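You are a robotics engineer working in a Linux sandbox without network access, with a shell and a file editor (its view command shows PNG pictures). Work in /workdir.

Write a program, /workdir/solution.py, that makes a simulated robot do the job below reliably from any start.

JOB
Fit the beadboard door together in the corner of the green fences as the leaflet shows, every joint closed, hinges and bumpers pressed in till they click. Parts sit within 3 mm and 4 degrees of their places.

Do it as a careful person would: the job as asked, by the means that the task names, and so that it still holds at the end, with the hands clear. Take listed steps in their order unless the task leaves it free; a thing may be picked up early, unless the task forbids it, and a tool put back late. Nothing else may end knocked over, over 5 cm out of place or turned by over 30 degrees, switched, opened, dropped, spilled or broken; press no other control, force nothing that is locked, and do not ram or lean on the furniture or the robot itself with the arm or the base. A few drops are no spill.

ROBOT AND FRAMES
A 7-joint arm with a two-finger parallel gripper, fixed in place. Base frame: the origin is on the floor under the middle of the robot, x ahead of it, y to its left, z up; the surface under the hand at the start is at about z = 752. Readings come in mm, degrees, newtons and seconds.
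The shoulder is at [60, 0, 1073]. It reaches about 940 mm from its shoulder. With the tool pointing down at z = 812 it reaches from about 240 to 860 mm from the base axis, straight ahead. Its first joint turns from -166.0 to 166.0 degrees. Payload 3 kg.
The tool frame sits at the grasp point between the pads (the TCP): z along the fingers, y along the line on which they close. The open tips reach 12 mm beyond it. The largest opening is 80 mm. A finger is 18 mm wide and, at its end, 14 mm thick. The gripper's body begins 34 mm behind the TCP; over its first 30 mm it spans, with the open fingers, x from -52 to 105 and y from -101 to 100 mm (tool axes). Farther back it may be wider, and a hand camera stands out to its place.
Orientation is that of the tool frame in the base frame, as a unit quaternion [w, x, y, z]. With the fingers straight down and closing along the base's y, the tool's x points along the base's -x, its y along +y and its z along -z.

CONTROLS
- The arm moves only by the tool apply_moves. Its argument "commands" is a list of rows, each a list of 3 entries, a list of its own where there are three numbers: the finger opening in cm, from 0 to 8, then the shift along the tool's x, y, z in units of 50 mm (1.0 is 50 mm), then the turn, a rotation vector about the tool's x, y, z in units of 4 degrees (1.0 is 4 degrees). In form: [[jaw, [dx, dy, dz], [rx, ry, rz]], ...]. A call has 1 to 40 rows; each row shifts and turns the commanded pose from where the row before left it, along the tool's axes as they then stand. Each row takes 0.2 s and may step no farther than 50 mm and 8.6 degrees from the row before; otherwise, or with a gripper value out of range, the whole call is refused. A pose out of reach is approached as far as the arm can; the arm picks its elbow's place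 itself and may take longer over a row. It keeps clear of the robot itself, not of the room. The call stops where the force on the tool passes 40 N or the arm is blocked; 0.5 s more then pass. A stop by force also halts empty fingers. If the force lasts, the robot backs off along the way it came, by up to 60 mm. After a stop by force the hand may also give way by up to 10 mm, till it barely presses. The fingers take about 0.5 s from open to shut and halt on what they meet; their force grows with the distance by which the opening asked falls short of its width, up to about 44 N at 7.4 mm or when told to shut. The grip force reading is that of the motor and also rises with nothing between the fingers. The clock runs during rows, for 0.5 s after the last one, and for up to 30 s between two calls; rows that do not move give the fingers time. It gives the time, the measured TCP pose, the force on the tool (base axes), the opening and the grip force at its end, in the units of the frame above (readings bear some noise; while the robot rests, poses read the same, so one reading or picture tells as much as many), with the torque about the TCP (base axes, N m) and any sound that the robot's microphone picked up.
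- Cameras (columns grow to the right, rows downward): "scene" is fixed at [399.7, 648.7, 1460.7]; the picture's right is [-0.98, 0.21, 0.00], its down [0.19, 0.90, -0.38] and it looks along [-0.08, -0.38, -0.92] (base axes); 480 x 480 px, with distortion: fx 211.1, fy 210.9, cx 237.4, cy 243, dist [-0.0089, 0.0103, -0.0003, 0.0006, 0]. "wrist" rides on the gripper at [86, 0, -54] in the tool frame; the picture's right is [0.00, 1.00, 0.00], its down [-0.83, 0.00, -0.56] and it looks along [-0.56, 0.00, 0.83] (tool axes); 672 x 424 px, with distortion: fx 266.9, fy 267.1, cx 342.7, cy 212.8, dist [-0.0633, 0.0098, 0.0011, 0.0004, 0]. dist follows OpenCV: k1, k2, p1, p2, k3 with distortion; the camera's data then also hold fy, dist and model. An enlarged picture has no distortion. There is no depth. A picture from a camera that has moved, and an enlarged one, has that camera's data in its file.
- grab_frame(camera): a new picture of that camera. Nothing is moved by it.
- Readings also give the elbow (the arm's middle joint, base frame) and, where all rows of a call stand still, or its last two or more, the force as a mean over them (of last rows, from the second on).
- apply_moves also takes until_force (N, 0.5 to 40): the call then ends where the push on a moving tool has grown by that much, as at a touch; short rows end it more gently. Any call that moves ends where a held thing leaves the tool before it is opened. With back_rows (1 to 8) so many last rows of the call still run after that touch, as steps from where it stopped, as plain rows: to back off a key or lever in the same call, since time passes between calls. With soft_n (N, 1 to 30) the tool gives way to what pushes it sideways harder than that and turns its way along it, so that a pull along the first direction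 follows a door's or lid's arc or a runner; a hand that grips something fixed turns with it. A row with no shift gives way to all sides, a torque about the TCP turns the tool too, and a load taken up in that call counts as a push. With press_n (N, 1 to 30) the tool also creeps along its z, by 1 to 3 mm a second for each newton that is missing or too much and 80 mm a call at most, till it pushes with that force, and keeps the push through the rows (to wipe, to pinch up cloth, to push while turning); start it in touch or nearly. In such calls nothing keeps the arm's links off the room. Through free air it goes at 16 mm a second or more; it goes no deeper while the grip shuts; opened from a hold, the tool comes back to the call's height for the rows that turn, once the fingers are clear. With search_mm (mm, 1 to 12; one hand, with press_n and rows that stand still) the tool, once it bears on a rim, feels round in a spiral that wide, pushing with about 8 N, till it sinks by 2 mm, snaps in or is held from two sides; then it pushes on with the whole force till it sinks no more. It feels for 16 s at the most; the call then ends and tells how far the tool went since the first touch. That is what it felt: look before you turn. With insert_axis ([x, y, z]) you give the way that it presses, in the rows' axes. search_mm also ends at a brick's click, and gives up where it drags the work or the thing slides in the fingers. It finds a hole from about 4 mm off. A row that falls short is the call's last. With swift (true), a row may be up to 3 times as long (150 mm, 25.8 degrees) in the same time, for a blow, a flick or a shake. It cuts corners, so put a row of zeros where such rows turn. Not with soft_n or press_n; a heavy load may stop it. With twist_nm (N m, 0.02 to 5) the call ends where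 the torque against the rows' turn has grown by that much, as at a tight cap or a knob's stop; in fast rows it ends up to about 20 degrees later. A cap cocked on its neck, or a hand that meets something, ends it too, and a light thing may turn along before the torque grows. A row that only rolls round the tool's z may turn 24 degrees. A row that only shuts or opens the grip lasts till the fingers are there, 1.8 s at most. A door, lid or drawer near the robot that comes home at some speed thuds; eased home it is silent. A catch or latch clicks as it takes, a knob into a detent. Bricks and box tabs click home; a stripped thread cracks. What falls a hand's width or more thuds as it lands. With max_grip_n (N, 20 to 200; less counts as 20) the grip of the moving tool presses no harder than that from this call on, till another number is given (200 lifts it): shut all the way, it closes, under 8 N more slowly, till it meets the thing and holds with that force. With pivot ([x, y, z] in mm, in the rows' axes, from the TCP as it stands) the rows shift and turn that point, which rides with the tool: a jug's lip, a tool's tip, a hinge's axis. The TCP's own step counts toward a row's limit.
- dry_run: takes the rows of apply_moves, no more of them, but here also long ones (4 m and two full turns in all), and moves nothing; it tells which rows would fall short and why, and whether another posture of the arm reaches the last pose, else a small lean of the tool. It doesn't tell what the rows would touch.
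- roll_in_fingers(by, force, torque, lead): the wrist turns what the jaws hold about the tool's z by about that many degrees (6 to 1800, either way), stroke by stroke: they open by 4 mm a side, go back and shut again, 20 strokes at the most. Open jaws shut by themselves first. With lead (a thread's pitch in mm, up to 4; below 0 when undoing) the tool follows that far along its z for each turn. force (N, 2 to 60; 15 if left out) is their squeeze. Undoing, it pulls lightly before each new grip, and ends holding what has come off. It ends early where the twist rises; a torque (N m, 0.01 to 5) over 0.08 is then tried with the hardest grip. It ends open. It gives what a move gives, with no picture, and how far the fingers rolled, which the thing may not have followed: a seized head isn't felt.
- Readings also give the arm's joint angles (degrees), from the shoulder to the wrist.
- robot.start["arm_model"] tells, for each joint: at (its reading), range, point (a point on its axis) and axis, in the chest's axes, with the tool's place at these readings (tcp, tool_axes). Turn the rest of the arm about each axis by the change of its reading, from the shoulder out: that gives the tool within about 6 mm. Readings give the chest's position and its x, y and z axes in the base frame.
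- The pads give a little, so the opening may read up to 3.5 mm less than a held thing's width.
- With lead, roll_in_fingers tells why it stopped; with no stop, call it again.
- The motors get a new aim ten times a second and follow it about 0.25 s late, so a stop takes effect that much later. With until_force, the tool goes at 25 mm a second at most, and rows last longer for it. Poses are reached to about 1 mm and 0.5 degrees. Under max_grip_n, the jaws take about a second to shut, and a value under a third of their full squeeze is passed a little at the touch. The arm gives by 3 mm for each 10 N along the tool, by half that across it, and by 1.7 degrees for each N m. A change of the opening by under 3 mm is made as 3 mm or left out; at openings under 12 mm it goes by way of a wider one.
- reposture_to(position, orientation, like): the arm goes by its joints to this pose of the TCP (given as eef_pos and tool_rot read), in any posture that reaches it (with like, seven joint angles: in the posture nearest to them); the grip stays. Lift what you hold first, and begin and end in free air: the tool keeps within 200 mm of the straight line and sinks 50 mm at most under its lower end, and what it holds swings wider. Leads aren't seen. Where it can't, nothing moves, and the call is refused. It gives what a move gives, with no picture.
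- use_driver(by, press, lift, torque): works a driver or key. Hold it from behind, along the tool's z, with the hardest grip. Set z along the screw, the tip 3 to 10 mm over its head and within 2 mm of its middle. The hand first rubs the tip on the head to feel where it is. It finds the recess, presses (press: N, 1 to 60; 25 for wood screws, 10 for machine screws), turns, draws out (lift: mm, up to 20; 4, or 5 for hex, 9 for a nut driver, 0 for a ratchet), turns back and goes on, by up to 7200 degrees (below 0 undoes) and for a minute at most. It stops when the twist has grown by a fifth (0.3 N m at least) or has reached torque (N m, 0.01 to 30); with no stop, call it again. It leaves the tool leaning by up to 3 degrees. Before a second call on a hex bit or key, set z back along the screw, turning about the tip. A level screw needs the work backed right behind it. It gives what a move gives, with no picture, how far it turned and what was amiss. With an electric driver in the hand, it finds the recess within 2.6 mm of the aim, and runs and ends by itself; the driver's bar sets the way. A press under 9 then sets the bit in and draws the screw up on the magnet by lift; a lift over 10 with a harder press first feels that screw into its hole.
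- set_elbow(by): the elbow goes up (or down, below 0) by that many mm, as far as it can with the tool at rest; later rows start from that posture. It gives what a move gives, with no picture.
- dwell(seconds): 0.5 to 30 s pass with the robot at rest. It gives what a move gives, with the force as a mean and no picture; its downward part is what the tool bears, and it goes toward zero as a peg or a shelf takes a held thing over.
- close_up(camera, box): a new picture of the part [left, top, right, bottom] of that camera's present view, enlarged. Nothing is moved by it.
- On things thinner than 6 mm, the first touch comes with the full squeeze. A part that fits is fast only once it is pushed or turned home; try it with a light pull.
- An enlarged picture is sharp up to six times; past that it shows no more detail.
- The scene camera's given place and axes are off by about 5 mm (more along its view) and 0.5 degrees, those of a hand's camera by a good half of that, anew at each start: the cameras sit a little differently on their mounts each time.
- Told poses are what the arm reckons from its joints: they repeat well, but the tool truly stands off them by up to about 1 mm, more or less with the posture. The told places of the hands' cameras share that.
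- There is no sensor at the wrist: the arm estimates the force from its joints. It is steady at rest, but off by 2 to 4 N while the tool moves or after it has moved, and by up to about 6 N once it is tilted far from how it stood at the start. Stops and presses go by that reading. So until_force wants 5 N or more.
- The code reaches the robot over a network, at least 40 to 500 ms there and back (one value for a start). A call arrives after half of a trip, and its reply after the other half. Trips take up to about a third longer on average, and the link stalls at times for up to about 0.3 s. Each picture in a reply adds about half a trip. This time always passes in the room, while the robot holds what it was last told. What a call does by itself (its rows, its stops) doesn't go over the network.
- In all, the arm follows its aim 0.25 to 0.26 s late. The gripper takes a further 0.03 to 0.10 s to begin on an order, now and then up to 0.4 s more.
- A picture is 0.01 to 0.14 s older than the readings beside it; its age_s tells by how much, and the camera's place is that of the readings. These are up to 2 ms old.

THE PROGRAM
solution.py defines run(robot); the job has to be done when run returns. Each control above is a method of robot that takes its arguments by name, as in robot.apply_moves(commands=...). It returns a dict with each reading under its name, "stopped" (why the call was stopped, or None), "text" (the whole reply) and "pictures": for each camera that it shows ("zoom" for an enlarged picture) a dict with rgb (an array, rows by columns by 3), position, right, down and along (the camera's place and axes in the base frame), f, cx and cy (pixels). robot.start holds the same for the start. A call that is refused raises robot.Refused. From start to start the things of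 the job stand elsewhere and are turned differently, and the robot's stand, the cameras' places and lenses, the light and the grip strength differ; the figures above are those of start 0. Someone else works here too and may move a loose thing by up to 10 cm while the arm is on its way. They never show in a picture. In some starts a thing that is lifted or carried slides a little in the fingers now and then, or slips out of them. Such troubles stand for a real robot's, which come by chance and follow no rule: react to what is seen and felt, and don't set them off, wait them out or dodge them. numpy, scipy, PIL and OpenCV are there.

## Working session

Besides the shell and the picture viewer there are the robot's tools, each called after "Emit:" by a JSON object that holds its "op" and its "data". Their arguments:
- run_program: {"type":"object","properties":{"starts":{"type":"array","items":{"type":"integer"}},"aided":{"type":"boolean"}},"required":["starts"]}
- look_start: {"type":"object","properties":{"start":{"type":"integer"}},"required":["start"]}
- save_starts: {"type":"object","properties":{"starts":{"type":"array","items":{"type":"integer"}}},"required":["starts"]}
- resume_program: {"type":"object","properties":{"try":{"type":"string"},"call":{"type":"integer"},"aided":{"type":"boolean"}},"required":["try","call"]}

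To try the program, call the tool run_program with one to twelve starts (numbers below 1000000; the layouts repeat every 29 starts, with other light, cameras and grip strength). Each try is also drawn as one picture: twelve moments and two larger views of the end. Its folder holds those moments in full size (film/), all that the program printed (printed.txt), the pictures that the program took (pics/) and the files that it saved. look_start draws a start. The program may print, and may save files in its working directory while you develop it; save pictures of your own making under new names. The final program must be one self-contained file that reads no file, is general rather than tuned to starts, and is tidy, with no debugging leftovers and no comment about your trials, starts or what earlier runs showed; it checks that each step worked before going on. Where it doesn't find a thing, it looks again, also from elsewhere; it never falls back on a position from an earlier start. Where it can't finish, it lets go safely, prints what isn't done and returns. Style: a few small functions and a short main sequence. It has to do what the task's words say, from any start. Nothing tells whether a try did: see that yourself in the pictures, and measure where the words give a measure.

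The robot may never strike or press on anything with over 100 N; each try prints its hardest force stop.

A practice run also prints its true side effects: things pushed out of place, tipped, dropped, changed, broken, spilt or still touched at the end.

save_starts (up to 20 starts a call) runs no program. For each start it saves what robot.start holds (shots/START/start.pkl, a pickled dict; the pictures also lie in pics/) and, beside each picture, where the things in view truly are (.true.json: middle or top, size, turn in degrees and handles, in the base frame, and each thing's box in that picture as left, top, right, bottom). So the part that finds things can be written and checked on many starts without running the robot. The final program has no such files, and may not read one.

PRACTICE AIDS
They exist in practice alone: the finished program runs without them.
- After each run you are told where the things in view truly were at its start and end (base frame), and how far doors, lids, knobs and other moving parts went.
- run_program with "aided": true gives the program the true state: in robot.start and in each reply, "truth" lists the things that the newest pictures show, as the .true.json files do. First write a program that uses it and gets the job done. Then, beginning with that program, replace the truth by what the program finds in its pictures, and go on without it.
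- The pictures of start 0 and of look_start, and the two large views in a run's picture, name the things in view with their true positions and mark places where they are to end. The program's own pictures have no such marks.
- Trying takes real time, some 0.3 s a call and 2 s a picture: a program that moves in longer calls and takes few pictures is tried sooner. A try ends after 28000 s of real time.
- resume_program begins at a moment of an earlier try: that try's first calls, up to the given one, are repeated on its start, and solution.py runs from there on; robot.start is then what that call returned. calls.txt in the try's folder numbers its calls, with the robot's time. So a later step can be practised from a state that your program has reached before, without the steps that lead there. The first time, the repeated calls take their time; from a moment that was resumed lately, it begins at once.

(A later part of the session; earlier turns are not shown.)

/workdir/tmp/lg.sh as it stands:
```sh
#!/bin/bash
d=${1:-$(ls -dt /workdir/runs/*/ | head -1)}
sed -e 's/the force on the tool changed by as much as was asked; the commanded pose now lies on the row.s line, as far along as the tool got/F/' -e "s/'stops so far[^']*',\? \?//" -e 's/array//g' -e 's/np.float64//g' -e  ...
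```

```bash
cd /workdir; cat src/hands.py
```

```text
# ---------------------------------------------------------------- taking, dragging, putting down and pushing

# Where a shape can be held: the place, the heading there, the width, how far the jaws may be askew, and a cost.
Handle = collections.namedtuple("Handle", "place way width twists rolls cost")
Grasp = collections.namedtuple("Grasp", "cost margin pose held opening width")
STRAIGHT, SKEW, ANY, TILT = (0,), (0, -20, 20), (0, -20, 20, -40, 40), (0, -10, 10)
STILE_HANDLES = [Handle((0, y, 0), 90, 54, STRAIGHT, TILT, abs(y) / 3) for y in (0, -20, 20, -40, 40)]
HANDLES = {
    HINGE_STILE: STILE_HANDLES,
    CLOSING_STILE: STILE_HANDLES,
    RAIL: [Handle((0, y, 0), 90, 54, STRAIGHT, TILT, abs(y) / 4) for y in (0, -20, 20, -40, 40, -60, 60)],
    SLAT: [Handle((0, y, 0), 90, 42.4, STRAIGHT, STRAIGHT, abs(y) / 5) for y in (0, -20, 20, -40, 40, -60, 60)],
    HINGE: [Handle((x, 0, 0), 0, 17.6, SKEW, TILT, x / 2 - 6) for x in (12, 22, 32)]
           + [Handle((-27, 0, 13), 0, 62, STRAIGHT, TILT, 25)]
           + [Handle((-29, y, 15), 90, 13, SKEW, TILT, 30) for y in (-27, 27)],
    BUMPER: [Handle((x, 0, 0), 0, 12, ANY, STRAIGHT, abs(x)) for x in (0, -6, 6)]
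            + [Handle((-3, y, 0), 90, 15, ANY, STRAIGHT, 12 + abs(y)) for y in (0, -6, 6)],
}
# To turn a fitting over: the hand's lean before and after, and its headings from the fitting's tail.
TUMBLES = {HINGE: (35, -45, SKEW), BUMPER: (-25, 50, range(0, 360, 45))}
TURNING_PLACES = [Frame.flat(170, -263, BOARD_Z, yaw) @ FACE_DOWN for yaw in (90, -90)]
HOVER, DRAG_OPENING = 26.0, 14


def with_tips_at(pose, height, opening):
    """The pose, raised or lowered till the fingers' lowest corner is at this height."""
    return pose.shifted(up(height - pose(fingers(round(opening)).corners)[:, 2].min()))


@functools.lru_cache(None)
def grasps_of(shape, tips):
    """Every way of holding the shape with the fingertips that high above its underside, the plainest first."""
    leans = (0, -10, 10, -20, 20) if shape.size > 60 else (0, -15, 15, -25, 25, 35, 45)
    faces, grasps = [Frame(), FACE_DOWN] if shape is SLAT else [Frame()], []
    for face, handle, side, lean in itertools.product(faces, HANDLES[shape], (0, 180), leans):
        place = face @ Frame.flat(*handle.place, handle.way + side)
        square = place @ with_tips_at(tool_pose((0, 0, 0), 0, lean), tips, OPEN)
        for twist, roll, spare in itertools.product(handle.twists, handle.rolls if tips < 5 else STRAIGHT, (14, 7)):
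            opening = min(OPEN, round(handle.width + spare + 0.35 * abs(twist)))
            pose = place @ with_tips_at(tool_pose((0, 0, 0), twist, lean, roll), 1.2 if roll else tips, opening)
            cost = handle.cost + (abs(lean) + abs(twist) + 14 - spare) / 2 + 2 * abs(roll)
            grasps += [Grasp(cost + extra, margin, pose, Thing(shape, square.inverse()), opening, handle.width)
                       for extra, margin in ((0, 4.0), (12, 0.9))]
    return sorted(grasps, key=lambda grasp: grasp.cost)


def free_grasps(bench, thing, tips, targets, shift=0, limit=np.inf):
    """(grasp, target) where the hand has reach and room both at the thing, so shifted, and at the target."""
    shifted = thing.moved(thing.frame.shifted(shift))
    for grasp in itertools.takewhile(lambda grasp: grasp.cost < limit, grasps_of(thing.shape, tips)):
        pose = shifted.frame @ grasp.pose
        if (pose.R[2, 2] < -0.5 and bench.fits(pose.shifted(up(grasp.margin - 0.9)), grasp.opening, grasp.margin, thing)
                and bench.fits(pose, grasp.opening, -1, thing)
                and all(part.clearance(shifted) > 0.5 for part in bench.moving_parts(pose, grasp.opening))):
            for target in targets:
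                if bench.fits(target @ grasp.held.frame.inverse(), grasp.width + 6, 0.3, thing):
                    yield grasp, target


def dragging_poses(bench, thing):
    """Hand poses with the fingertips on top of the thing, the plainest first."""
    for handle, inward in itertools.product(HANDLES[thing.shape], (0, 10)):
        outward = bench.arm.outward(thing.frame.p)
        spot = thing.frame(handle.place) - inward * unit(outward)
        column = spot + np.outer(np.arange(0, 45, 0.5), up(1))
        solid = column[thing.gap(column) < 0]
        for heading, lean in ((90, 0), (0, 0), (0, -20), (180, 20), (180, 35), (180, 45)) if len(solid) else ():
            yield with_tips_at(tool_pose(spot, outward + heading, lean), solid[-1, 2], DRAG_OPENING)


def plan_drag(bench, thing, tips, targets):
    """The hand's pose and the shortest shift that brings the thing to where it is easy to take."""
    poses = [pose for pose in dragging_poses(bench, thing) if bench.fits(pose, DRAG_OPENING, 2, thing)][:12]
    ways = list(bench.arm.outward(thing.frame.p) + 180 + np.array(sorted(range(-160, 181, 20), key=abs)))
    for length in (30, 45, 60, 80, 100, 125, 150, 180, 220) if poses else ():
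        for way in list(ways):
            shift = length * unit(way)
            slid = [thing.moved(thing.frame.shifted(share * shift + up(3))) for share in (0.5, 1)]
            if bench.room(slid, thing) < 1.5 or not inside(*slid[1].corners.T[:2], [TABLE]).all():
                ways.remove(way)
            elif all(any(free_grasps(bench, thing, tips, targets, share * shift, limit))
                     for share, limit in ((1, 12), (0.6, 25))):
                for pose in poses:
                    if all(bench.fits(pose.shifted(shift * k / 4), DRAG_OPENING, 2, thing) for k in range(1, 5)):
                        return thing, pose, shift
    return None


def drag(bench, thing, pose, shift):
    arm = bench.arm
    arm.jaw = DRAG_OPENING
    if not bench.travel(pose.shifted(up(HOVER))) or not bench.still_there(thing):
        return
    if not arm.move(pose.shifted(up(3)), until_force=7, step=5):
        arm.move(pose.shifted(up(-3)), until_force=6, step=1)
        pressed = arm.pose.shifted(up(-1.8))
        arm.move(pressed, pressed.shifted(shift), step=5, rest=2)
    arm.rise(HOVER)
    bench.scan(thing.frame.p + shift / 2)


def grip(bench, thing, grasp, feel=0.0):
    """Goes down round the thing from the hovering place and shuts the fingers on it.

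    With a length to feel, the fingers go that much deeper, to find the surface that it lies on."""
    arm, pose = bench.arm, thing.frame @ grasp.pose
    arm.move(pose.shifted(up(HOVER - 3)))
    touched = (arm.move(pose.shifted(up(4)), until_force=8, step=4)
               or arm.move(pose.shifted(up(-feel)), until_force=6, step=1.2))
    if arm.pose.p[2] < pose.p[2] + 2.5:
        if touched:
            arm.move(arm.pose.shifted(up(1.3)))
        arm.move(jaw=0, rest=5)
        if abs(arm.width - grasp.width) < 5:
            bench.loose.remove(thing)
            bench.held = grasp.held
            return True
        arm.move(jaw=grasp.opening, rest=3)
    arm.rise(HOVER)
    bench.look_for(thing)
    return False


def try_grasp(bench, thing, grasp, feel=0.0):
    """Goes to the thing, checks that it is still there and grips it; tells whether it is held."""
    pose = thing.frame @ grasp.pose
    bench.arm.jaw = grasp.opening
    return (bench.travel(pose.shifted(up(HOVER)), then=[pose]) and bench.still_there(thing)
            and grip(bench, thing, grasp, feel))


def grasp_at(thing, pose, opening, width):
    return Grasp(0, 0, thing.frame.inverse() @ pose, thing.moved(pose.inverse() @ thing.frame), opening, width)


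def turn_fitting(bench, thing):
    """Takes a fitting that lies the wrong way up with the hand tilted, and sets it on the door tilted the other way."""
    (before, after, twists), handle = TUMBLES[thing.shape], HANDLES[thing.shape][0]
    spot, opening = thing.frame(handle.place + up(7)), handle.width + 16
    for twist, heading in itertools.product(twists, (0, 90, 180)):
        pose = with_tips_at(tool_pose(spot, thing.frame.yaw + twist, before), thing.corners[:, 2].min() + 2, opening)
        grasp, end = grasp_at(thing, pose, opening, handle.width), tool_pose(JIG_MIDDLE, heading, after)
        lowest = min(part.corners[:, 2].min() for part in bench.moving_parts(end, opening, grasp.held))
        end = end.shifted(up(DOOR_Z + 1 - lowest))
        if bench.fits(pose, opening, -1, thing) and bench.fits(end, opening, 0, thing):
            if try_grasp(bench, thing, grasp) and (thing := lay(bench, end @ grasp.held.frame)):
                bench.look_for(thing)
            return True
    return False


def turn_slat(bench, thing):
    """Brings a slat that lies face down to a free place; there stands it on end and swings it down in the fingers."""
    arm, middle = bench.arm, TURNING_PLACES[0].p
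    if np.linalg.norm(thing.frame.p - middle) > 8 or abs(wrap(thing.frame.yaw - 90, 180)) > 5:
        grasp, target = next(free_grasps(bench, thing, 1.5, TURNING_PLACES), (None, None))
        if grasp and try_grasp(bench, thing, grasp):
            lay(bench, target)
        return grasp is not None
    foot = thing.frame.at(BOARD_Z).p + (78, 0, 0)
    grasp = grasp_at(thing, with_tips_at(tool_pose(foot - (3, 0, 0), 0, 50), BOARD_Z + 1, 54), 54, 42.4)
    if try_grasp(bench, thing, grasp) and carry(bench, tool_pose(foot + (-20, 0, 180), 0, -45) @ grasp.held.frame):
        arm.move(arm.aim.shifted(up(-35)), until_force=7, step=3)
        radius = np.linalg.norm(arm.pose.p - foot) - 2
        arc = [tool_pose(foot + turn("y", -angle) @ up(radius), 0, min(0, angle - 55)) for angle in range(8, 85, 4)]
        arm.move(*arc, until_force=25, step=5)
        thing = let_go(bench, 12)
        thing.frame = TURNING_PLACES[0]
        bench.look_for(thing)
    return True


TURNERS = {HINGE: turn_fitting, BUMPER: turn_fitting, SLAT: turn_slat}


def take(bench, shape, tips, targets):
    """Picks up the handiest loose thing of this shape, and returns the target that the grasp suits."""
    misses, stuck = 0, False
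    for _ in range(16):
        things = bench.find(shape)
        things = [thing for thing in things if thing.frame.p[2] > 4] or things
        plans = [(*plan, thing) for thing in things
                 for plan in itertools.islice(free_grasps(bench, thing, tips, targets), misses + 1)]
        if misses < min(len(plans), 6):
            grasp, target, thing = sorted(plans, key=lambda plan: plan[0].cost)[misses]
            if try_grasp(bench, thing, grasp):
                return target
            misses += 1
        elif shape in TURNERS and things[0].frame.R[2, 2] < 0.5 and TURNERS[shape](bench, things[0]):
            misses = 0
        elif plan := next(filter(None, (plan_drag(bench, thing, tips, targets) for thing in things)), None):
            drag(bench, *plan)
            misses = 0
        elif stuck:
            break
        else:
            bench.look_for(things[0])
            misses, stuck = 0, True
    raise Trouble(f"the {shape.name} could not be picked up")


def released(bench):
    """What was held, now a loose thing where the hand last had it."""
    thing, bench.held = bench.held.moved(bench.arm.pose @ bench.held.frame), None
    bench.loose.append(thing)
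    return thing


def let_go(bench, spare=6):
    arm, thing = bench.arm, released(bench)
    arm.move(arm.pose.shifted(up(0.8)))
    arm.move(jaw=arm.width + spare, rest=3)
    arm.rise(HOVER)
    return thing


def carry(bench, place):
    """Brings what is held to that place, and tells whether it is still held. If not, looks for it."""
    arm, pose = bench.arm, place @ bench.held.frame.inverse()
    arrived = bench.travel(pose) or (arm.width > 5 and bench.go_over(JIG_MIDDLE, 330) and bench.travel(pose))
    if arm.width < 5:
        bench.look_for(released(bench))
    elif not arrived:
        raise Trouble(f"there is no way to carry the {bench.held.shape.name}")
    return bench.held is not None


def lay(bench, target):
    """Lays what is held at the target, and returns it if it is then seen there."""
    arm, pose = bench.arm, target @ bench.held.frame.inverse()
    if carry(bench, target.shifted(up(HOVER))):
        if not arm.move(pose.shifted(up(5)), until_force=7, step=4):
            arm.move(pose.shifted(up(-3)), until_force=6, step=1.5)
        thing = let_go(bench)
        thing.frame = target
        if bench.still_there(thing, 8):
            return thing
    return None


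def bring(bench, shape, tips, targets):
    """Lays a loose thing of this shape at one of the targets, and returns it as it is seen there."""
    for _ in range(8):
        thing = lay(bench, take(bench, shape, tips, targets))
        if thing:
            return thing
    raise Trouble(f"the {shape.name} could not be laid down")


def pushing_poses(bench, thing, slot, heading, opening, tips):
    """(opening, the hand's pose at the end of the push, the run-up) for the pushes that have room to begin."""
    way, across = unit(heading), unit(heading + 90)
    rear, home = ((frame(thing.shape.corners) @ way).min() for frame in (thing.frame, slot))
    beside, run_up = thing.frame.at(0).p, max(home - rear, 0) + 7
    quarter = np.ptp(thing.corners @ across) / 4
    for gap, side in ((opening, 0), (0, 0), (0, -quarter), (0, quarter)):
        spot = beside + (home - FINGER_HALF - beside @ way) * way + side * across
        ends = [with_tips_at(tool_pose(spot, heading, 0, roll), tips, gap) for roll in (0, -6, 6, -12, 12, -18, 18)]
        end = max(ends, key=lambda end: min(6, bench.room([Thing(PALM, end.shifted(-k * way)) for k in (0, run_up)])))
        if bench.fits(end.shifted(-run_up * way), gap, -1, thing):
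            yield gap, end, run_up


def push(bench, thing, slot, heading, opening, force, tips):
    """Slides the thing along the heading with the fingers' sides, till it is home or held up."""
    arm, way = bench.arm, unit(heading)
    for arm.jaw, end, run_up in pushing_poses(bench, thing, slot, heading, opening, tips):
        start, near, eased = (end.shifted(-length * way) for length in (run_up, 9, 12))
        if not bench.travel(start.shifted(up(HOVER))):
            continue
        blocked = arm.move(start, until_force=8, step=5)
        if not blocked:
            pause = [near, near, eased, eased] if run_up > 20 else []  # lets a slat that hangs off the strips tip flat
            if not arm.move(*pause, end.shifted(-3 * way), until_force=force, step=4):
                arm.move(end.shifted((4 + 0.6 * force) * way), until_force=force, step=1.5)
            short = (end.p - arm.pose.p) @ way
            thing.frame = thing.frame.shifted((run_up - 7 - short) * way)
            arm.move(end.shifted(-(short + 4) * way), rest=1)
        arm.rise(HOVER)
        if not blocked:
            return
```

```bash
cd /workdir; cat src/job.py
```

```text
# ---------------------------------------------------------------- the boards

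# A board is laid down at an offset from its slot and then pushed: (heading, opening, force, fingertip height).
Board = collections.namedtuple("Board", "name shape slot offset tips pushes")
BOARDS = [
    Board("hinge stile", HINGE_STILE, Frame.flat(27, -130, BOARD_Z, 0), (3, -14, 0), 10.5,
          [(90, 20, 12, 15), (180, 80, 12, 21)]),
    Board("first rail", RAIL, Frame.flat(140, -27, BOARD_Z, -90), (22, -3, 0), 10.5,
          [(90, 80, 10, 21), (180, 10, 25, 15)]),
    *[Board(f"slat {k + 1}", SLAT, Frame.flat(75.7 + 42.6 * k, -130, STRIP_Z, 0), (20, -20, 0), 2.5,
            [(180, 80, 8, 21 if k < 3 else 20), (90, 0, 20, 15)]) for k in range(4)],
    Board("second rail", RAIL, Frame.flat(140, -233, BOARD_Z, 90), (22, -29, 0), 4.0,
          [(180, 10, 20, 15), (90, 80, 25, 15)]),
    Board("closing stile", CLOSING_STILE, Frame.flat(253, -130, BOARD_Z, 180), (30, -14, 0), 4.0,
          [(90, 10, 10, 15), (180, 80, 30, 15)]),
]


def in_slot(thing, slot):
    askew = wrap(thing.frame.yaw - slot.yaw, thing.shape.period)
    return np.linalg.norm(thing.frame.p - slot.p) < 2.5 and abs(askew) < 2


def measure(bench, things, slots, least_score=0.5):
    """Renews the places of things in the jig from above, and tells whether all lie in their slots."""
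    if not bench.go_over(np.mean([slot.p for slot in slots], axis=0), 260):
        raise Trouble("there is no way to a view of the door")
    sight = bench.look()
    for thing, slot in zip(things, slots):
        frames = [Frame.flat(*thing.frame.p[:2], slot.p[2], thing.frame.yaw)]
        frames += [slot.shifted((x, -y, 0)) for x, y in itertools.product((0, 8, 16), repeat=2)]
        fits = [sight.fit(thing.shape, frame, 5) for frame in frames]
        seen = max(fits, key=lambda fit: fit.score + 0.25 * in_slot(fit, slot))  # closed joints show few edges
        thing.frame, thing.score = seen.frame, seen.score
    return all(thing.score > least_score and in_slot(thing, slot) for thing, slot in zip(things, slots))


def push_home(bench, board, thing):
    """Pushes the board into its slot, harder each time, and tells whether it is then seen there."""
    for extra in (0, 4, 8):
        for heading, opening, force, tips in board.pushes:
            push(bench, thing, board.slot, heading, opening, force + extra, tips)
        if measure(bench, [thing], [board.slot]):
            return True
    return False


def fit_board(bench, board):
    targets = [board.slot.nudged(board.offset, up(yaw)) for yaw in range(0, 360, board.shape.period)]
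    for _ in range(3):
        thing = bring(bench, board.shape, board.tips, targets)
        if push_home(bench, board, thing):
            bench.loose.remove(thing)
            bench.built.append(thing)
            return
        bench.look_for(thing)
    raise Trouble(f"the {board.name} does not go home")


def door_is_closed(bench):
    """Looks whether the stiles and rails, which hold the slats between them, are in their slots."""
    frame = [(thing, board.slot) for thing, board in zip(bench.built, BOARDS) if board.shape is not SLAT]
    return measure(bench, *zip(*frame), 0.25)


def push_outer_boards(bench):
    for thing, board in list(zip(bench.built, BOARDS))[-2:]:
        for stroke in board.pushes:
            push(bench, thing, board.slot, *stroke)


def close_joints(bench):
    door_is_closed(bench)
    for _ in range(3):
        push_outer_boards(bench)
        if door_is_closed(bench):
            return
    raise Trouble("not every board is seen in its slot")


# ---------------------------------------------------------------- the hinges and bumpers

# A fitting is laid on the door first, and taken again there in a slanted grip that lets it be turned upright.
Fitting = collections.namedtuple("Fitting", "shape lying stage tips hold opening width least_score hover entry top")
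HINGES = Fitting(HINGE, HINGE_LYING, Frame.flat(175, -130, DOOR_Z, 0), 2.0,
                 tool_pose((20, 0, 15.6), 0, 48), 34, 17.6, 0.6, 31, 11.5, (-9, 0, 69.5))
BUMPERS = Fitting(BUMPER, BUMPER_LYING, Frame.flat(262, -130, DOOR_Z, 0), 1.2,
                  tool_pose((7.95, 0, 14.2), 0, 62), 26, 11.5, 0.25, 13, 7.8, (0, 0, 4.8))
# (name, fitting, index of its stile among the boards, its seat on that stile)
SEATS = [(f"hinge {k + 1}", HINGES, 0, Frame((*CUPS[k], 19))) for k in range(2)]
SEATS += [(f"bumper {k + 1}", BUMPERS, -1, Frame.flat(*BUMPER_HOLES[k], 22.7, 180 - 90 * k)) for k in range(2)]
TAPS = [np.zeros(3)] + [radius * unit(way) for radius, step in ((1.2, 60), (2.3, 30), (3.4, 20))
                        for way in range(180, 540, step)]


def hold_slanted(bench, fitting):
    grasp = Grasp(0, 0, fitting.hold, Thing(fitting.shape, fitting.hold.inverse()), fitting.opening, fitting.width)
    for _ in range(6):
        thing = bring(bench, fitting.shape, fitting.tips, [fitting.stage.nudged(0, up(yaw)) for yaw in (0, -12, 12)])
        if (abs(thing.frame.yaw) < 25 and thing.frame.R[2, 2] > 0.99
                and bench.fits(thing.frame @ grasp.pose, grasp.opening, -1, thing) and try_grasp(bench, thing, grasp, 4)):
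            return
    raise Trouble(f"the {fitting.shape.name} could not be taken in the slanted grip")


def sits_true(bench, fitting):
    """Whether a close-up shows the fitting where it should be in the fingers."""
    thing = bench.held.moved(bench.arm.pose @ bench.held.frame)
    bench.look()
    seen = bench.look(thing.surroundings).fit(thing.shape, thing.frame, 2, ALL_WAYS)
    slide = seen.frame(fitting.lying.p) - thing.frame(fitting.lying.p)
    return (seen.score > fitting.least_score and np.linalg.norm(slide) < 3.5
            and seen.frame.R[2, 0] > np.cos(np.radians(5)))


def enter(arm, seated, entry):
    """Taps round, first next to where the fitting has sunk most, till it goes into its hole."""
    if arm.move(seated.shifted(up(entry + 3)), until_force=8, step=5):
        return False
    taps, lowest = list(TAPS), entry - 1
    while taps:
        shift = taps.pop(0)
        arm.move(seated.shifted(shift + up(entry + 3)), rest=1)
        arm.move(seated.shifted(shift + up(entry - 7)), until_force=6, step=1)
        height = arm.pose.p[2] - seated.p[2]
        if height < entry - 3 or arm.width < 5:
            return True
        if height < lowest - 0.6:
            taps, lowest = sorted(taps + [shift], key=lambda tap: np.linalg.norm(tap - shift)), height
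        arm.move(arm.aim.at(max(seated.p[2] + entry, arm.pose.p[2]) + 3))
    return False


def press(bench, top):
    """Presses on this point with the shut fingers, and tells whether a click has been heard."""
    arm, pose = bench.arm, tool_pose(top + up(TIP), 135)
    arm.move(arm.aim.at(max(arm.aim.p[2], top[2] + 35)), rest=1)
    arm.jaw = 0
    if bench.travel(pose.shifted(up(HOVER))):
        for force in (30, 38):
            if "snap" not in arm.heard:
                arm.move(pose.shifted(up(10)), until_force=8)
                arm.move(pose.shifted(up(-14)), until_force=force, step=1.5)
                arm.move(arm.pose.shifted(up(4)))
        arm.rise(HOVER)
    return "snap" in arm.heard


def fit_fitting(bench, fitting, index, hole):
    arm, stile = bench.arm, bench.built[:len(BOARDS)][index]
    for _ in range(6):
        if not door_is_closed(bench):
            push_outer_boards(bench)
        measure(bench, [stile], [BOARDS[index].slot])
        seat = stile.frame @ hole @ fitting.lying.inverse()
        hold_slanted(bench, fitting)
        if not carry(bench, seat.shifted(up(fitting.entry + fitting.hover))):
            continue
        arm.heard = ""
        if not sits_true(bench, fitting) or not enter(arm, seat @ fitting.hold, fitting.entry):
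            lay(bench, fitting.stage)
            continue
        thing = let_go(bench, 12)
        if press(bench, (stile.frame @ hole)(fitting.top)):
            bench.loose.remove(thing)
            bench.built.append(thing.moved(seat))
            return
        bench.look_for(thing)
    raise Trouble(f"the {fitting.shape.name} does not click into its hole")


# ---------------------------------------------------------------- the job

def set_up(arm):
    find_jig(arm)
    bench = Workbench(arm, measure_jig(arm))
    bench.find_leaflet()
    bench.survey()
    return bench


def give_up(arm, bench):
    """Sets down what is held and lifts the hand clear."""
    if bench and bench.held:
        arm.move(arm.aim.at(TIP), until_force=7, step=4)
        let_go(bench)
    arm.rise(40)


def run(robot):
    steps = [(board.name, fit_board, board) for board in BOARDS]
    steps += [(name, fit_fitting, *seat) for name, *seat in SEATS] + [("closing the joints", close_joints)]
    arm, bench = Arm(robot), None
    try:
        bench = set_up(arm)
        while steps:
            _, action, *details = steps[0]
            action(bench, *details)
            del steps[0]
        print("The door is fitted together.")
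    except (Trouble, robot.Refused) as trouble:
        give_up(arm, bench)
        print(f"Stopped: {trouble}. Not done: {', '.join(step[0] for step in steps)}.")
```

```bash
cd /workdir; cat tmp/dbg.py; cat tmp/odd.sh; cat tmp/ed.py; cat tmp/off.py; ls runs | tail -30; df -h . | tail -1
```

```text
# ---- debug
import pickle, time, traceback
LOG=open('log.txt','w',buffering=1)
def log(*a): print(*[np.round(x,1) if isinstance(x,(np.ndarray,float)) else x for x in a],file=LOG)
np.set_printoptions(suppress=True)
class Tap:
    def __init__(s,r): s.r=r; s.start=r.start; s.Refused=r.Refused; s.last=None; s.n=0
    def __getattr__(s,k):
        def f(**kw):
            try: r=getattr(s.r,k)(**kw)
            except s.Refused as e: log('NOTE refused',k,str(e)[:200]); raise
            finally: s.n+=1
            if 'truth' in r and k in('grab_frame','close_up'): s.now=r['truth']
            if k in('grab_frame','close_up'): s.last=r['pictures']
            if k=='dry_run' and 'would fall short' in r: s.why=str(r['would fall short'])[:110]
            return r
        return f
def st(arm,tag):
    r=arm.reading
    log(tag,'n',arm.robot.n,'p',arm.pose.p.round(),'a',tool_angles(arm.pose).round(),'F',arm.force.round(),'w',arm.width,'J',np.round(r['joint angles']))
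_mv=Arm.move
def _move(self,*g,**k):
    s=_mv(self,*g,**k)
    if s and 'as much as was asked' not in s: st(self,'!!STOP '+s[:50])
    snd=[l for l in self.reading['text'].split('\n') if 'heard' in l]
    if snd: log('   SOUND',snd)
    return s
Arm.move=_move
_str=Arm.straighten
def _straight(a):
    j=np.round(a.reading['joint angles']); _str(a); k=np.round(a.reading['joint angles'])
    if abs(j[2])>55 or abs(k[2])>35: log('NOTE straighten',j,k)
Arm.straighten=_straight
def fs(f):
    t=np.degrees(np.arccos(min(1,f.R[2,2]))); return '(%.1f %.1f %.1f y%.1f%s)'%(*f.p,f.yaw,' t%.0f'%t if t>.5 else '')
def true_near(arm,t):
    T=getattr(arm.robot,'now',None)
    if not T: return ''
    k=t.shape.name.split()[-1]; c=[(arm.bench.inverse()(x['centre']),wrap(x['yaw']-arm.bench.yaw),x['tilt']) for x in T if x['name'].endswith(k)]
    if not c: return 'T?'
    p,y,tl=min(c,key=lambda c:np.linalg.norm(c[0]-t.frame.p)); return 'T(%.1f %.1f %.1f y%.0f t%.0f)'%(*p,y,tl)
def wrapf(owner,name,pre=None,post=None):
    f=owner[name] if isinstance(owner,dict) else getattr(owner,name)
    def g(*a,**k):
        if pre: pre(*a,**k)
        r=f(*a,**k)
        if post: post(r,*a,**k)
        return r
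    if isinstance(owner,dict): owner[name]=g
    else: setattr(owner,name,g)
G=globals(); FITS=[]; NS=[0]; SIGHTS=[]
def snap(sight,things,tag):
    v=sight.view; im=v.rgb.astype(np.uint8).copy()
    for t in things:
        P,_,_=t.shape.outline(t.frame,v.camera.p)
        for u in v.project(P):
            if 0<=u[0]<im.shape[1]-1 and 0<=u[1]<im.shape[0]-1: im[int(u[1]+.5),int(u[0]+.5)]=(0,255,255)
    NS[0]+=1; cv2.imwrite('ov_%03d_%s.jpg'%(NS[0],tag.replace(' ','_')),im[:,:,::-1],[1,92])
def _pf(r,s,*a,**k): FITS.append((s,r)); del FITS[:-2]
wrapf(Sight,'fit',post=_pf)
def _pl(r,b,*a): SIGHTS.append((r,list(b.arm.robot.last.values())[0],b.arm.pose,b.arm.width)); del SIGHTS[:-3]
wrapf(Workbench,'look',post=_pl)
def near(b,m,r=150): return ['%s %.2f %s'%(t.shape.name,t.score,fs(t.frame)) for t in b.loose if np.abs(t.frame.p-m)[:2].max()<r]
def _lf(b,t):
    if getattr(b,'_st',None):
        s,r=FITS[-2]; log('  NOT there',r.shape.name,'score %.2f'%r.score,fs(r.frame),'%.2f'%FITS[-1][1].score,'was',b._st,true_near(b.arm,r)); snap(s,[r],'gone'); b._st=None
    else: log('  LOST',t.shape.name,fs(t.frame))
wrapf(Workbench,'look_for',pre=_lf)
wrapf(Workbench,'scan',post=lambda r,b,m,*a: getattr(b,'_surveyed',0) and log('  scan',m.round(),near(b,m)))
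def pack(b):
    T=lambda L:[(t.shape.name,t.frame.p,t.frame.R,t.score) for t in L]
    return dict(bench=(b.arm.bench.p,b.arm.bench.R),mount=(b.arm.mount.p,b.arm.mount.R),white=b.white,fixed=T(b.fixed),loose=T(b.loose),built=T(b.built))
def pics(idx): return [(SIGHTS[i][1],(SIGHTS[i][2].p,SIGHTS[i][2].R),SIGHTS[i][3]) for i in idx]
def _sk0(b,sh,m,*a): b._t=time.process_time(); b._pk=pack(b)
def _sk(r,b,sh,m,*a):
    L=[t for t in b.loose if t.shape is sh and np.abs(t.frame.p-m)[:2].max()<170]
    log('  SEEK',sh.name,m.round(),['%.2f %s %s'%(t.score,fs(t.frame),true_near(b.arm,t)) for t in L] or true_near(b.arm,Thing(sh,Frame(m))),'cpu %d'%(time.process_time()-b._t),'n',b.arm.robot.n)
    for i in (-3,-1): snap(SIGHTS[i][0],L,'seek')
    pickle.dump(dict(b._pk,pics=pics((-3,-1)),shape=sh.name,middle=m,truth=getattr(b.arm.robot,'now',None)),open('seek_%d.pkl'%b.arm.robot.n,'wb'))
wrapf(Workbench,'seek',_sk0,_sk)
def _ps(r,b,*a):
    b._surveyed=1; c=collections.Counter(t.shape.name for t in b.loose)
    log('survey n',b.arm.robot.n,'' if [c[s.name] for s in LOOSE_SHAPES[:6]]==[1,1,2,4,2,2] else 'NOTE %s'%dict(c),'; '.join('%s %.2f %s'%(t.shape.name[:9],t.score,t.frame.p[:2].round()) for t in b.loose[::-1]+b.fixed[1:]))
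wrapf(Workbench,'survey',post=_ps)
def _s0(b,t,*a,**k): b._st=fs(t.frame)
def _s1(r,b,t,*a,**k):
    if r: s,f=FITS[-1]; log('  there',t.shape.name,'%.2f'%f.score,b._st,'->',fs(t.frame),true_near(b.arm,t)); snap(s,[f],t.shape.name)
    b._st=None
wrapf(Workbench,'still_there',_s0,_s1)
def _tr(r,b,g,*a,**k):
    if not r and not (b.held and b.arm.width<5): log('  travel FAILED',g.p.round(),tool_angles(g).round(),'from',b.arm.aim.p.round(),getattr(b.arm.robot,'why',''))
    b.arm.robot.why=''
wrapf(Workbench,'travel',post=_tr)
def state(b,tag):
    pickle.dump(pack(b),open('state_%d.pkl'%b.arm.robot.n,'wb'))
    log('==',tag,'n',b.arm.robot.n,'t',b.arm.reading['time_s'])
def _pu0(b,t,*a): b._f=t.frame
def _pu(r,b,t,s,h,*a): log('  push',h,'%.1f'%((s.p-t.frame.p)@unit(h)) if t.frame is not b._f else 'none' if t.shape is RAIL and len(b.built)>7 else 'NOTE none')
wrapf(G,'push',_pu0,_pu)
def _g0(b,t,g,*a): log('  grip cost %d'%g.cost,tool_angles(t.frame@g.pose).round())
wrapf(G,'grip',_g0,lambda r,b,t,g,*a: r or log('  grip False'))
wrapf(G,'drag',pre=lambda b,t,p,s: log('  drag',t.shape.name,fs(t.frame),tool_angles(p).round(),s.round()))
wrapf(G,'plan_drag',post=lambda r,b,t,*a: r or log('  NOTE no drag',t.shape.name,fs(t.frame)))
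wrapf(G,'let_go',pre=lambda b,*a,**k: log('  let go',fs(b.arm.pose@b.held.frame),'w',b.arm.width))
wrapf(G,'measure',post=lambda r,b,T,S,*a: [log('  measured',r,t.shape.name,'%.2f'%t.score,fs(t.frame),true_near(b.arm,t)) for t in T])
wrapf(G,'fit_board',pre=lambda b,bd,*a: state(b,bd.name))
wrapf(G,'fit_fitting',pre=lambda b,f,*a: state(b,f.shape.name))
wrapf(G,'close_joints',pre=lambda b: state(b,'close'),post=lambda r,b: log('DONE'))
wrapf(G,'give_up',pre=lambda a,b: (log('Trouble',traceback.format_exc()[-300:]),b and state(b,'gave up')))
def _lu(r,b,f):
    s,h=FITS[-1]; nom=b.arm.pose@b.held.frame; snap(s,[h],'lineup')
    log('  sits',r,'%.2f'%h.score,h.frame(f.lying.p)-nom(f.lying.p),Rotation.from_matrix(h.frame.R@nom.R.T).as_rotvec(True),'w',b.arm.width)
wrapf(G,'sits_true',post=_lu)
def _en(arm,seated,entry):
    mv=Arm.move; T=[]
    def m(a,*g,**k):
        s=mv(a,*g,**k)
        if k.get('until_force')==6: T.append(round(float(a.pose.p[2]-seated.p[2]),1))
        return s
    Arm.move=m
    r=_enter(arm,seated,entry); Arm.move=mv
    log('  enter',r,len(T)-1,T[:12],'at',arm.pose.p-seated.p,'F',arm.force); return r
_enter=enter; enter=_en
wrapf(G,'press',post=lambda r,b,s: log('  clicked',r))
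for _s in list(TURNERS): wrapf(TURNERS,_s,lambda b,t: log('  NOTE turn over',fs(t.frame)),lambda r,b,t: r or log('  NOTE no turn'))
RESUME=None; DROPS=0; RNG=None
def _c0(b,place):
    global RNG
    RNG=RNG or np.random.default_rng(int(abs(b.arm.bench.p[0])*1000))
    p=DROPS[b.held.shape.name] if isinstance(DROPS,dict) else DROPS
    b.arm.robot.drop=RNG.random() if RNG.random()<p else None
    b._w=b.arm.width
wrapf(G,'carry',_c0)
def _am(s,commands,**k):
    f=Tap.__getattr__(s,'apply_moves'); d=s.__dict__.pop('drop',None)
    if d is None: return f(commands=commands,**k)
    n=max(1,int(d*(len(commands)-2))); rows=[[min(8,s.wide/10+1.2) if i>=n else c[0],c[1],c[2]] for i,c in enumerate(commands[:n+2])]
    f(commands=rows); r=f(commands=[[0,[0,0,0],[0,0,0]]]*5); r['stopped']='FORCED drop %d/%d'%(n,len(commands)); return r
Tap.apply_moves=_am
wrapf(G,'carry',lambda b,p: setattr(b.arm.robot,'wide',b.arm.width))
def _resume(arm):
    D=pickle.load(open('/workdir/runs/%s/state_%d.pkl'%RESUME,'rb')); arm.bench=Frame(*D['bench']); arm.mount=Frame(*D['mount']); arm.robot.n=RESUME[1]
    b=Workbench(arm,D['white']); S={s.name:s for s in LOOSE_SHAPES+(TENT,JIG)}; b._surveyed=1
    T=lambda L:[Thing(S[n],Frame(p,R),s) for n,p,R,s in L]
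    b.fixed,b.loose,b.built=T(D['fixed']),T(D['loose']),T(D['built'])
    skip=[len(b.built)]
    def sk(f):
        def g(*a):
            if skip[0]: skip[0]-=1
            else: f(*a)
        return g
    G['_fb'],G['_ff']=sk(G['_fb']),sk(G['_ff'])
    return b
_fb,_ff=fit_board,fit_fitting
def fit_board(*a): _fb(*a)
def fit_fitting(*a): _ff(*a)
_su=set_up
def set_up(arm): return _resume(arm) if RESUME else _su(arm)
_run=run
def _dog(*a): raise KeyError('cpu watchdog')
def run(robot):
    import signal,resource
    try: signal.signal(signal.SIGVTALRM,_dog); signal.setitimer(signal.ITIMER_VIRTUAL,500)
    except Exception as e: log('NOTE no watchdog',e); resource.setrlimit(resource.RLIMIT_CPU,(700,700))
    try: _run(Tap(robot))
    except Exception: log(traceback.format_exc()[-600:]); print(traceback.format_exc()[-100:])
    log('cpu',time.process_time(),'MB',resource.getrusage(resource.RUSAGE_SELF).ru_maxrss//1024)
#!/bin/bash
# unusual lines of the logs
for d in /workdir/runs/$1*; do echo "# $(basename $d) clicks $(grep -c 'clicked True' $d/log.txt) $(grep -c DONE $d/log.txt) taps $(grep ' enter' $d/log.txt | awk '{printf "%s ",$3}') $(tail -1 $d/log.txt)"; /workdir/tmp/lg.sh $d | awk '/^==/{h=$0} /STOP|NOT|FAILED|False|Trouble|Error|thud|drag|LOST|SEEK/{if(h){print h;h=""}; print}' | cut -c1-${2:-170} | uniq | head -${3:-14}; done
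def sub(f,*pairs):
    f='/workdir/'+f; s=open(f).read()
    for a,b in pairs:
        assert s.count(a)==1,(f,a,s.count(a)); s=s.replace(a,b)
    open(f,'w').write(s)
def between(f,a,b,new):
    f='/workdir/'+f; s=open(f).read(); i=s.index(a); j=s.index(b,i) if b else len(s)
    open(f,'w').write(s[:i]+new+s[j:])
import pickle,glob,time,sys,os
os.environ['OMP_NUM_THREADS']='1'
for f in ('core','vision','bench','hands','job'): exec(open('/workdir/src/%s.py'%f).read())
np.set_printoptions(suppress=True,precision=1)
class R: start=dict(tool_rot=[0,0,1,0],eef_pos=[400,0,1000])
SH={s.name:s for s in LOOSE_SHAPES+(TENT,JIG)}
def fs(f):
    t=np.degrees(np.arccos(min(1,f.R[2,2]))); return '(%.1f %.1f %.1f y%.1f%s)'%(*f.p,f.yaw,' t%.0f'%t if t>.5 else '')
def load(p):
    D=pickle.load(open(p if p[0]=='/' else '/workdir/runs/'+p,'rb')); arm=Arm(R); arm.bench=Frame(*D['bench']); arm.mount=Frame(*D['mount'])
    b=Workbench(arm,D['white']); T=lambda L:[Thing(SH[n],Frame(p,R),s) for n,p,R,s in L]
    b.fixed,b.loose,b.built=T(D['fixed']),T(D['loose']),T(D['built']); b.D=D
    if 'pics' in D: b.sights=[Sight(View(pic,arm.bench,arm.mount),b.white,b.fixed[1:]+[Thing(fingers(round(w),1.5),Frame(*P))]) for pic,P,w in D['pics']]
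    return b
026_start10
026_start2
026_start3
026_start4
026_start5
026_start6
027_start0
027_start3
027_start4
027_start5
027_start7
027_start8
028_start7
029_start11
029_start12
029_start13
029_start14
029_start15
029_start9
030_start9
031_start0
032_start0
033_start11
033_start12
033_start16
033_start17
033_start18
033_start19
033_start20
033_start21
/dev/vda        252G  3.8G   78G   5% /
```

```bash
cd /workdir; for d in runs/02[79]* runs/033*; do echo == $d; grep -h -i "sits\|enter" $d/log.txt 2>/dev/null | cut -c1-170 | head -14; done | head -170
```

```text
== runs/027_start0
  sits True 0.87 [0.2 0.7 0.8] [0.1 0.5 0.3] w 17.6
  enter True 0 [] at [-0.8 -0.4  4.6] F [-1.1  0.6 -0.6]
  sits True 0.87 [0.4 0.  0.7] [-0.3 -0.1  0.4] w 17.6
  enter True 0 [] at [-0.3 -0.3  4.3] F [-1.7  2.1  0. ]
  sits True 0.89 [2.1 0.3 1. ] [-0.2 -0.7 -3.1] w 11.3
  enter True 7 [7.4, 6.5, 7.6, 7.3] at [-2.3 -0.4  3.5] F [0.2 1.6 2.1]
  sits True 0.80 [-0.5 -0.3  0.8] [-0.6  1.2 -4. ] w 11.3
  enter True 0 [] at [-0.4 -0.3  3.2] F [-2.  -2.   8.1]
== runs/027_start3
  sits True 0.86 [ 0.4 -0.9  1. ] [-0.1  0.1  0.5] w 17.6
  enter True 0 [] at [ 0.3 -0.2  4.9] F [-0.5 -0.5  0.6]
  sits True 0.87 [ 0.3 -0.8  1.5] [-0.   0.2  0.4] w 17.6
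  enter True 0 [] at [-0.  -0.3  4.8] F [-0.8 -0.9 -2.1]
  sits True 0.89 [ 2.9 -0.7  0.4] [ 0.3  0.  -2.8] w 11.3
  enter True 7 [8.2, 8.2, 8.0, 8.0] at [-2.  -0.4  2.7] F [ 0.1 -0.4  0.8]
  sits True 0.56 [-0.  -2.5  0.5] [-0.2  0.5 -2.6] w 11.3
  enter True 4 [7.6, 7.8, 7.8, 7.7] at [0.9 0.1 2.5] F [-1.8 -2.5  0.8]
== runs/027_start4
  sits True 0.86 [-0.  -0.2  1. ] [-0.1 -0.3  0.5] w 17.6
  enter True 0 [] at [-0.4 -0.7  4.8] F [-2.1  2.5 -0.5]
  sits True 0.86 [-0.4 -0.7  0.9] [-0.4  0.2 -0.2] w 17.6
  enter True 0 [] at [-0.4 -0.5  4.2] F [-2.8 -0.4 -0.4]
  sits False 0.96 [-4.  -0.4  0.1] [-0.3 -2.4 -0.9] w 11.5
  sits True 0.97 [-3.3 -0.4 -0.3] [-0.6 -2.7 -0.7] w 11.5
  enter True 0 [] at [ 0.  -0.1  3. ] F [-4.9  0.8  2.2]
  sits True 0.91 [-0.7 -0.3  0.7] [-0.9  0.2  3.9] w 11.5
  enter True 0 [] at [-0.1 -0.4  3.1] F [-2.9  1.2  2.5]
== runs/027_start5
  sits True 0.87 [ 0.8 -0.6  0.3] [ 0.   0.  -0.1] w 17.6
  enter True 0 [] at [-0.6  0.   4.3] F [-2.3  2.5 -2.1]
  sits True 0.89 [-0.6 -0.7  0.9] [ 0.1  0.2 -0.4] w 17.4
  enter True 0 [] at [ 0.3 -0.7  5.3] F [-0.1  2.3 -1.4]
  sits True 0.88 [-2.5 -0.6  0.1] [ 0.1 -2.8 -2.8] w 11.2
  enter True 0 [] at [ 0.9 -0.2  2.6] F [-0.2  1.9 -1. ]
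  sits True 0.80 [-0.1 -2.1  0.5] [-0.2  0.8  3.5] w 11.2
  enter True 0 [] at [-0.3  0.4  2.7] F [ 1.8 -0.8  5.3]
== runs/027_start7
  sits True 0.84 [ 0.5 -1.2  0.6] [-0.4  0.2  0.3] w 17.6
  enter True 0 [] at [-0.3  0.4  4.9] F [-0.1  0.5 -0.2]
  sits True 0.86 [ 0.1 -1.1  0.6] [-0.4  0.1  0.1] w 17.6
  enter True 1 [10.0] at [-1.1  0.3  4.4] F [-0.3  0.6 -1.3]
  sits True 0.89 [ 2.2 -0.7  0.3] [-0.6 -0.1  0. ] w 11.3
  enter False 37 [8.0, 6.3, 6.2, 6.5] at [-2.8  0.9 11.3] F [-1.1  1.3  0.4]
  sits True 0.93 [ 1.9 -1.1  0.4] [-0.6  0.2  1.5] w 11.3
  enter True 1 [7.9] at [-1.  -0.5  3.2] F [-1.1  1.7 -2.3]
  sits True 0.81 [ 0.2 -1.9  0.4] [-0.2  1.1  1.3] w 11.3
  enter True 1 [8.1] at [-1.4  0.2  3.1] F [-0.6  0.1  3. ]
== runs/027_start8
  sits True 0.88 [ 0.8 -0.4  0.8] [ 0.3 -0.2  0. ] w 17.6
  enter True 0 [] at [-0.5 -0.1  4.4] F [ 0.2  0.6 -0.3]
  sits False 0.29 [-6.8 -0.  -0.4] [ 1.2  3.7 -5.3] w 17.2
  sits True 0.88 [ 0.6 -0.8 -0.1] [ 0.  -0.  -0.2] w 17.6
  enter True 0 [] at [-0.5  0.1  4.9] F [ 1.1  0.1 -0.3]
  sits True 0.91 [ 2.  -0.5  0.6] [-0.1 -0.1 -1.4] w 11.3
  enter False 37 [7.6, 7.8, 7.3, 7.5] at [-3.4  1.3 10.7] F [ 0.2  0.2 -1.2]
  sits True 0.90 [ 1.4 -0.9  1. ] [ 0.2 -0.2  0.9] w 11.3
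  enter False 37 [7.3, 7.3, 7.2, 7.1] at [-3.   1.4 10.3] F [ 0.7 -0.4  0.1]
  sits True 0.89 [ 2.7 -0.3  0.8] [0.1 0.1 0.3] w 11.3
  enter True 1 [7.8] at [-1.1 -0.3  2.1] F [ 0.6 -0.7 -0.3]
  sits True 0.87 [-0.3 -2.3  1.3] [-0.1 -0.5  0.5] w 11.3
  enter True 1 [6.4] at [-1.1 -0.   2.2] F [ 1.1 -1.1  4.5]
== runs/029_start11
== runs/029_start12
== runs/029_start13
  sits True 0.81 [-1.5 -0.3  0.5] [ 0.5 -0.1 -0.1] w 17.5
  enter True 0 [4.9] at [ 0.  -0.5  4.9] F [ 1.3  2.9 -2.7]
  sits True 0.80 [-1.9 -0.5  1. ] [-0.1  0.3 -0.3] w 17.5
  enter True 0 [4.3] at [-0.1 -0.1  4.3] F [ 1.4  3.  -0.9]
  sits False 0.97 [-5.8 -0.7 -0.3] [ 1.  -3.3 -0.9] w 11.6
  sits True 0.90 [-1.  -0.2  0.5] [0.5 0.3 6.3] w 11.6
  enter True 0 [3.7] at [-0.4 -0.5  3.7] F [ 2.1  0.3 -0.7]
  sits True 0.87 [-0.  -0.   0.5] [0.2 0.4 3.7] w 11.6
  enter True 0 [3.5] at [ 0.3 -0.1  3.5] F [ 0.2 -0.4  2.5]
== runs/029_start14
  sits True 0.82 [-0.4  0.6  0.6] [ 0.4 -0.3  0.2] w 17.5
  enter True 0 [4.7] at [-0.2 -0.6  4.7] F [ 0.2 -0.1  0. ]
  sits True 0.80 [-0.3  0.6  0.1] [ 0.1 -0.   0.1] w 17.9
  enter True 3 [9.6, 9.0, 10.4, 3.9] at [-0.2 -1.4  3.9] F [-0.9  2.  -0.9]
  sits True 0.94 [1.8 0.3 1.1] [-0.1  0.3 -2.6] w 11.8
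  enter True 1 [6.8, 3.2] at [-1.1 -0.3  3.2] F [1.  0.4 0.2]
  sits True 0.79 [-0.2  0.2  0.9] [-0.3 -0.5 -1.3] w 11.4
  enter True 0 [3.4] at [-0.3 -0.4  3.4] F [-1.3  0.6  1.5]
== runs/029_start15
  sits False 0.81 [-3.9 -0.   0.4] [ 0.4  3.5 -0.4] w 17.5
  sits True 0.81 [-0.9 -0.4 -0.1] [0.1 0.3 0. ] w 17.5
  enter True 4 [10.6, 10.6, 10.6, 10.3, 4.8] at [ 1.2 -0.   4.8] F [-1.6 -0.3 -0.3]
  sits True 0.81 [-0.4 -0.3 -0.2] [ 0.3  0.2 -0.4] w 17.5
  enter True 0 [4.7] at [-0.2 -0.3  4.7] F [-1.1 -1.9 -0.2]
  sits True 0.95 [ 1.1 -0.6 -0.4] [-1.5  0.1  4.4] w 11.6
  enter True 0 [3.1] at [ 0.3 -0.4  3.1] F [-0.5 -2.5  0.1]
  sits True 0.81 [0.1 0.5 0.6] [-0.3 -0.1  6.2] w 11.2
  enter True 2 [7.6, 7.6, 3.2] at [-0.3 -1.9  3.2] F [-3.3  0.6  0. ]
== runs/029_start9
== runs/033_start11
  sits True 0.82 [-0.6 -0.8  0.5] [ 0.3  0.2 -0.3] w 17.7
  enter True 0 [4.5] at [-0.1  0.   4.5] F [-0.8  1.6  0.6]
  sits True 0.83 [-0.6 -0.5  0.2] [ 0.6 -0.3 -0.2] w 17.7
  enter True 0 [4.5] at [-0.1  0.5  4.5] F [-0.2  1.  -0.7]
  sits False 0.95 [-3.4 -1.1 -0.2] [ 3.8 -3.7 -0.6] w 11.6
  sits False 0.92 [-5.7 -0.9 -0.5] [ 1. -3. -1.] w 11.3
  sits False 0.93 [-4.3 -0.9 -0. ] [ 1.2 -3.2 -0.9] w 11.3
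  sits False 0.92 [-5.3 -1.  -0.1] [ 0.  -3.  -0.8] w 11.3
  sits False 0.92 [-4.6 -1.  -0.4] [-0.7 -3.2 -1.3] w 11.3
  sits False 0.91 [-4.1 -1.1 -0.6] [-0.1 -3.4 -1.2] w 11.3
== runs/033_start12
  sits True 0.81 [ 0.5 -0.9  0.7] [-0.4 -0.4  0.6] w 17.7
  enter True 1 [10.3, 4.2] at [-1.3  0.3  4.2] F [-0.3 -0.6  0.4]
  sits True 0.81 [ 1.1 -0.6 -0.6] [-0.2  0.2 -0. ] w 17.7
  enter True 1 [11.6, 4.5] at [-1.2 -0.3  4.5] F [-0.8 -0.6  0.8]
  sits True 0.89 [ 1.5 -0.7 -0.5] [-1.4  0.1  0. ] w 11.3
  enter True 1 [8.1, 1.9] at [-1.2 -0.5  1.9] F [-0.5 -2.2  4.2]
  sits True 0.83 [0.2 0.2 0.2] [0.1 1.2 0.2] w 11.3
  enter True 1 [7.8, 2.3] at [-0.7 -0.   2.3] F [0.6 0.6 2.2]
== runs/033_start16
  sits True 0.83 [-1.9  0.3  1.5] [ 0.3  0.1 -0.4] w 17.5
  enter True 0 [4.3] at [ 0.  -0.7  4.3] F [ 0.1 -3.   0.1]
  sits True 0.80 [-1.7  0.4  1.4] [-0.   0.7  0. ] w 17.8
  enter True 0 [4.9] at [ 0.3 -0.   4.9] F [ 1.1 -2.1  1.1]
  sits False 0.98 [-4.7  0.5 -0.9] [-0.6 -3.3 -0.3] w 11.5
  sits False 0.97 [-4.5  0.1 -0.1] [-0.8 -3.2 -0.6] w 11.5
  sits False 0.95 [-4.2  0.1  0.5] [-0.2 -2.8 -0.3] w 11.8
  sits True 0.93 [-0.7  0.1  0.1] [-0.1  0.3  1.5] w 11.5
  enter True 0 [3.5] at [ 0.2 -0.6  3.5] F [ 1.5 -2.2  2. ]
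  sits True 0.87 [-0.6  1.5  1. ] [0.  0.6 6.8] w 11.5
  enter True 0 [3.6] at [-0.2 -0.4  3.6] F [ 0.8 -1.6 -1. ]
== runs/033_start17
  sits True 0.80 [-0.4 -1.  -0.7] [-0.3 -0.   0.2] w 17.7
  enter True 0 [4.4] at [-0.2 -0.5  4.4] F [ 4.2 -1.5 -0.7]
  sits True 0.80 [ 0.8 -0.5  1.1] [ 0.1 -0.   0.1] w 17.7
  enter True 0 [4.6] at [-0.5 -0.   4.6] F [ 5.  -3.1 -1.4]
  sits True 0.89 [ 1.1 -0.7  0.3] [-0.5 -0.2 -0.6] w 11.4
  enter True 1 [7.8, 2.8] at [-1.4 -0.2  2.8] F [ 3.3 -2.  -0.8]
  sits True 0.84 [-0.3 -1.   0.9] [-0.4  0.4  2.8] w 11.4
  enter True 0 [2.9] at [ 0.1 -0.2  2.9] F [-0.5  0.1 -0.4]
== runs/033_start18
  sits True 0.81 [-0.8 -0.2  1.7] [-0.3 -0.1  0.1] w 17.7
  enter True 2 [9.7, 9.0, 4.8] at [0.6 0.4 4.8] F [ 1.7 -0.3  0.4]
  sits True 0.79 [-0.2 -0.2  0.9] [-0.3 -0.  -0.6] w 17.7
  enter True 0 [3.9] at [-0.3  0.2  3.9] F [ 1.1 -0.3 -0.2]
  sits False 0.94 [-4.8 -0.1 -0.1] [-0.8 -3.2 -0.4] w 11.5
  sits False 0.96 [-4.7  0.   0. ] [-0.8 -3.7 -0.5] w 11.5
  sits False 0.96 [-5.1  0.1  0. ] [-0.7 -3.4 -0.6] w 11.5
  sits False 0.94 [-4.9 -0.1 -0.5] [-0.5 -3.9 -0.8] w 11.5
  sits False 0.96 [-5.9 -0.4 -0.2] [-0.8 -3.6 -0.7] w 11.5
  sits False 0.95 [-5.2  0.3  0.2] [-0.8 -3.4 -0.5] w 11.5
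== runs/033_start19
  sits True 0.79 [-0.4  0.2  0.3] [-0.2  0.   0.3] w 17.7
  enter True 0 [4.9] at [-0.6  0.2  4.9] F [ 1.9 -1.9 -1.7]
  sits False 0.80 [-3.4 -0.1 -0.5] [-0.2  3.2  0.3] w 17.7
  sits True 0.80 [-2.7 -0.2  0.3] [-0.2  2.8  0.2] w 17.7
  enter True 5 [10.7, 11.0, 10.8, 10.7, 9.3, 4.6] at [ 1.5 -0.2  4.6] F [ 0.7 -2.   0. ]
  sits True 0.95 [-0.1  0.2  0.3] [-0.1  0.2 -0.2] w 11.5
  enter True 1 [7.4, 4.1] at [-0.7  0.2  4.1] F [-0.1 -0.4  0.4]
  sits True 0.84 [0.4 0.9 0.3] [ 0.  -0.1 -4.4] w 11.5
  enter True 1 [8.4, 4.3] at [-1.2 -0.4  4.3] F [-0.7 -0.7  2.1]
== runs/033_start20
  sits True 0.81 [ 0.7  0.5 -0.2] [ 0.2 -0.3 -0.5] w 17.6
  enter True 4 [10.3, 9.1, 9.4, 10.1, 4.8] at [-0.9 -0.8  4.8] F [ 1.1  1.8 -3.6]
  sits True 0.81 [-0.1  0.8 -0.1] [ 0.6 -0.2 -0.8] w 17.6
  enter True 0 [4.4] at [-0.5 -0.4  4.4] F [ 2.1 -0.3 -2.9]
  sits True 0.96 [1.7 0.7 0.6] [-0.4 -0.1  5.8] w 11.6
  enter True 0 [2.9] at [-0.6 -0.4  2.9] F [ 1.3 -0.6 -0.8]
  sits True 0.86 [-0.3 -0.2  1. ] [-0.4  0.2  5.7] w 11.6
  enter True 0 [2.4] at [ 0.2 -0.3  2.4] F [-0.6 -0.8  3.1]
== runs/033_start21
```

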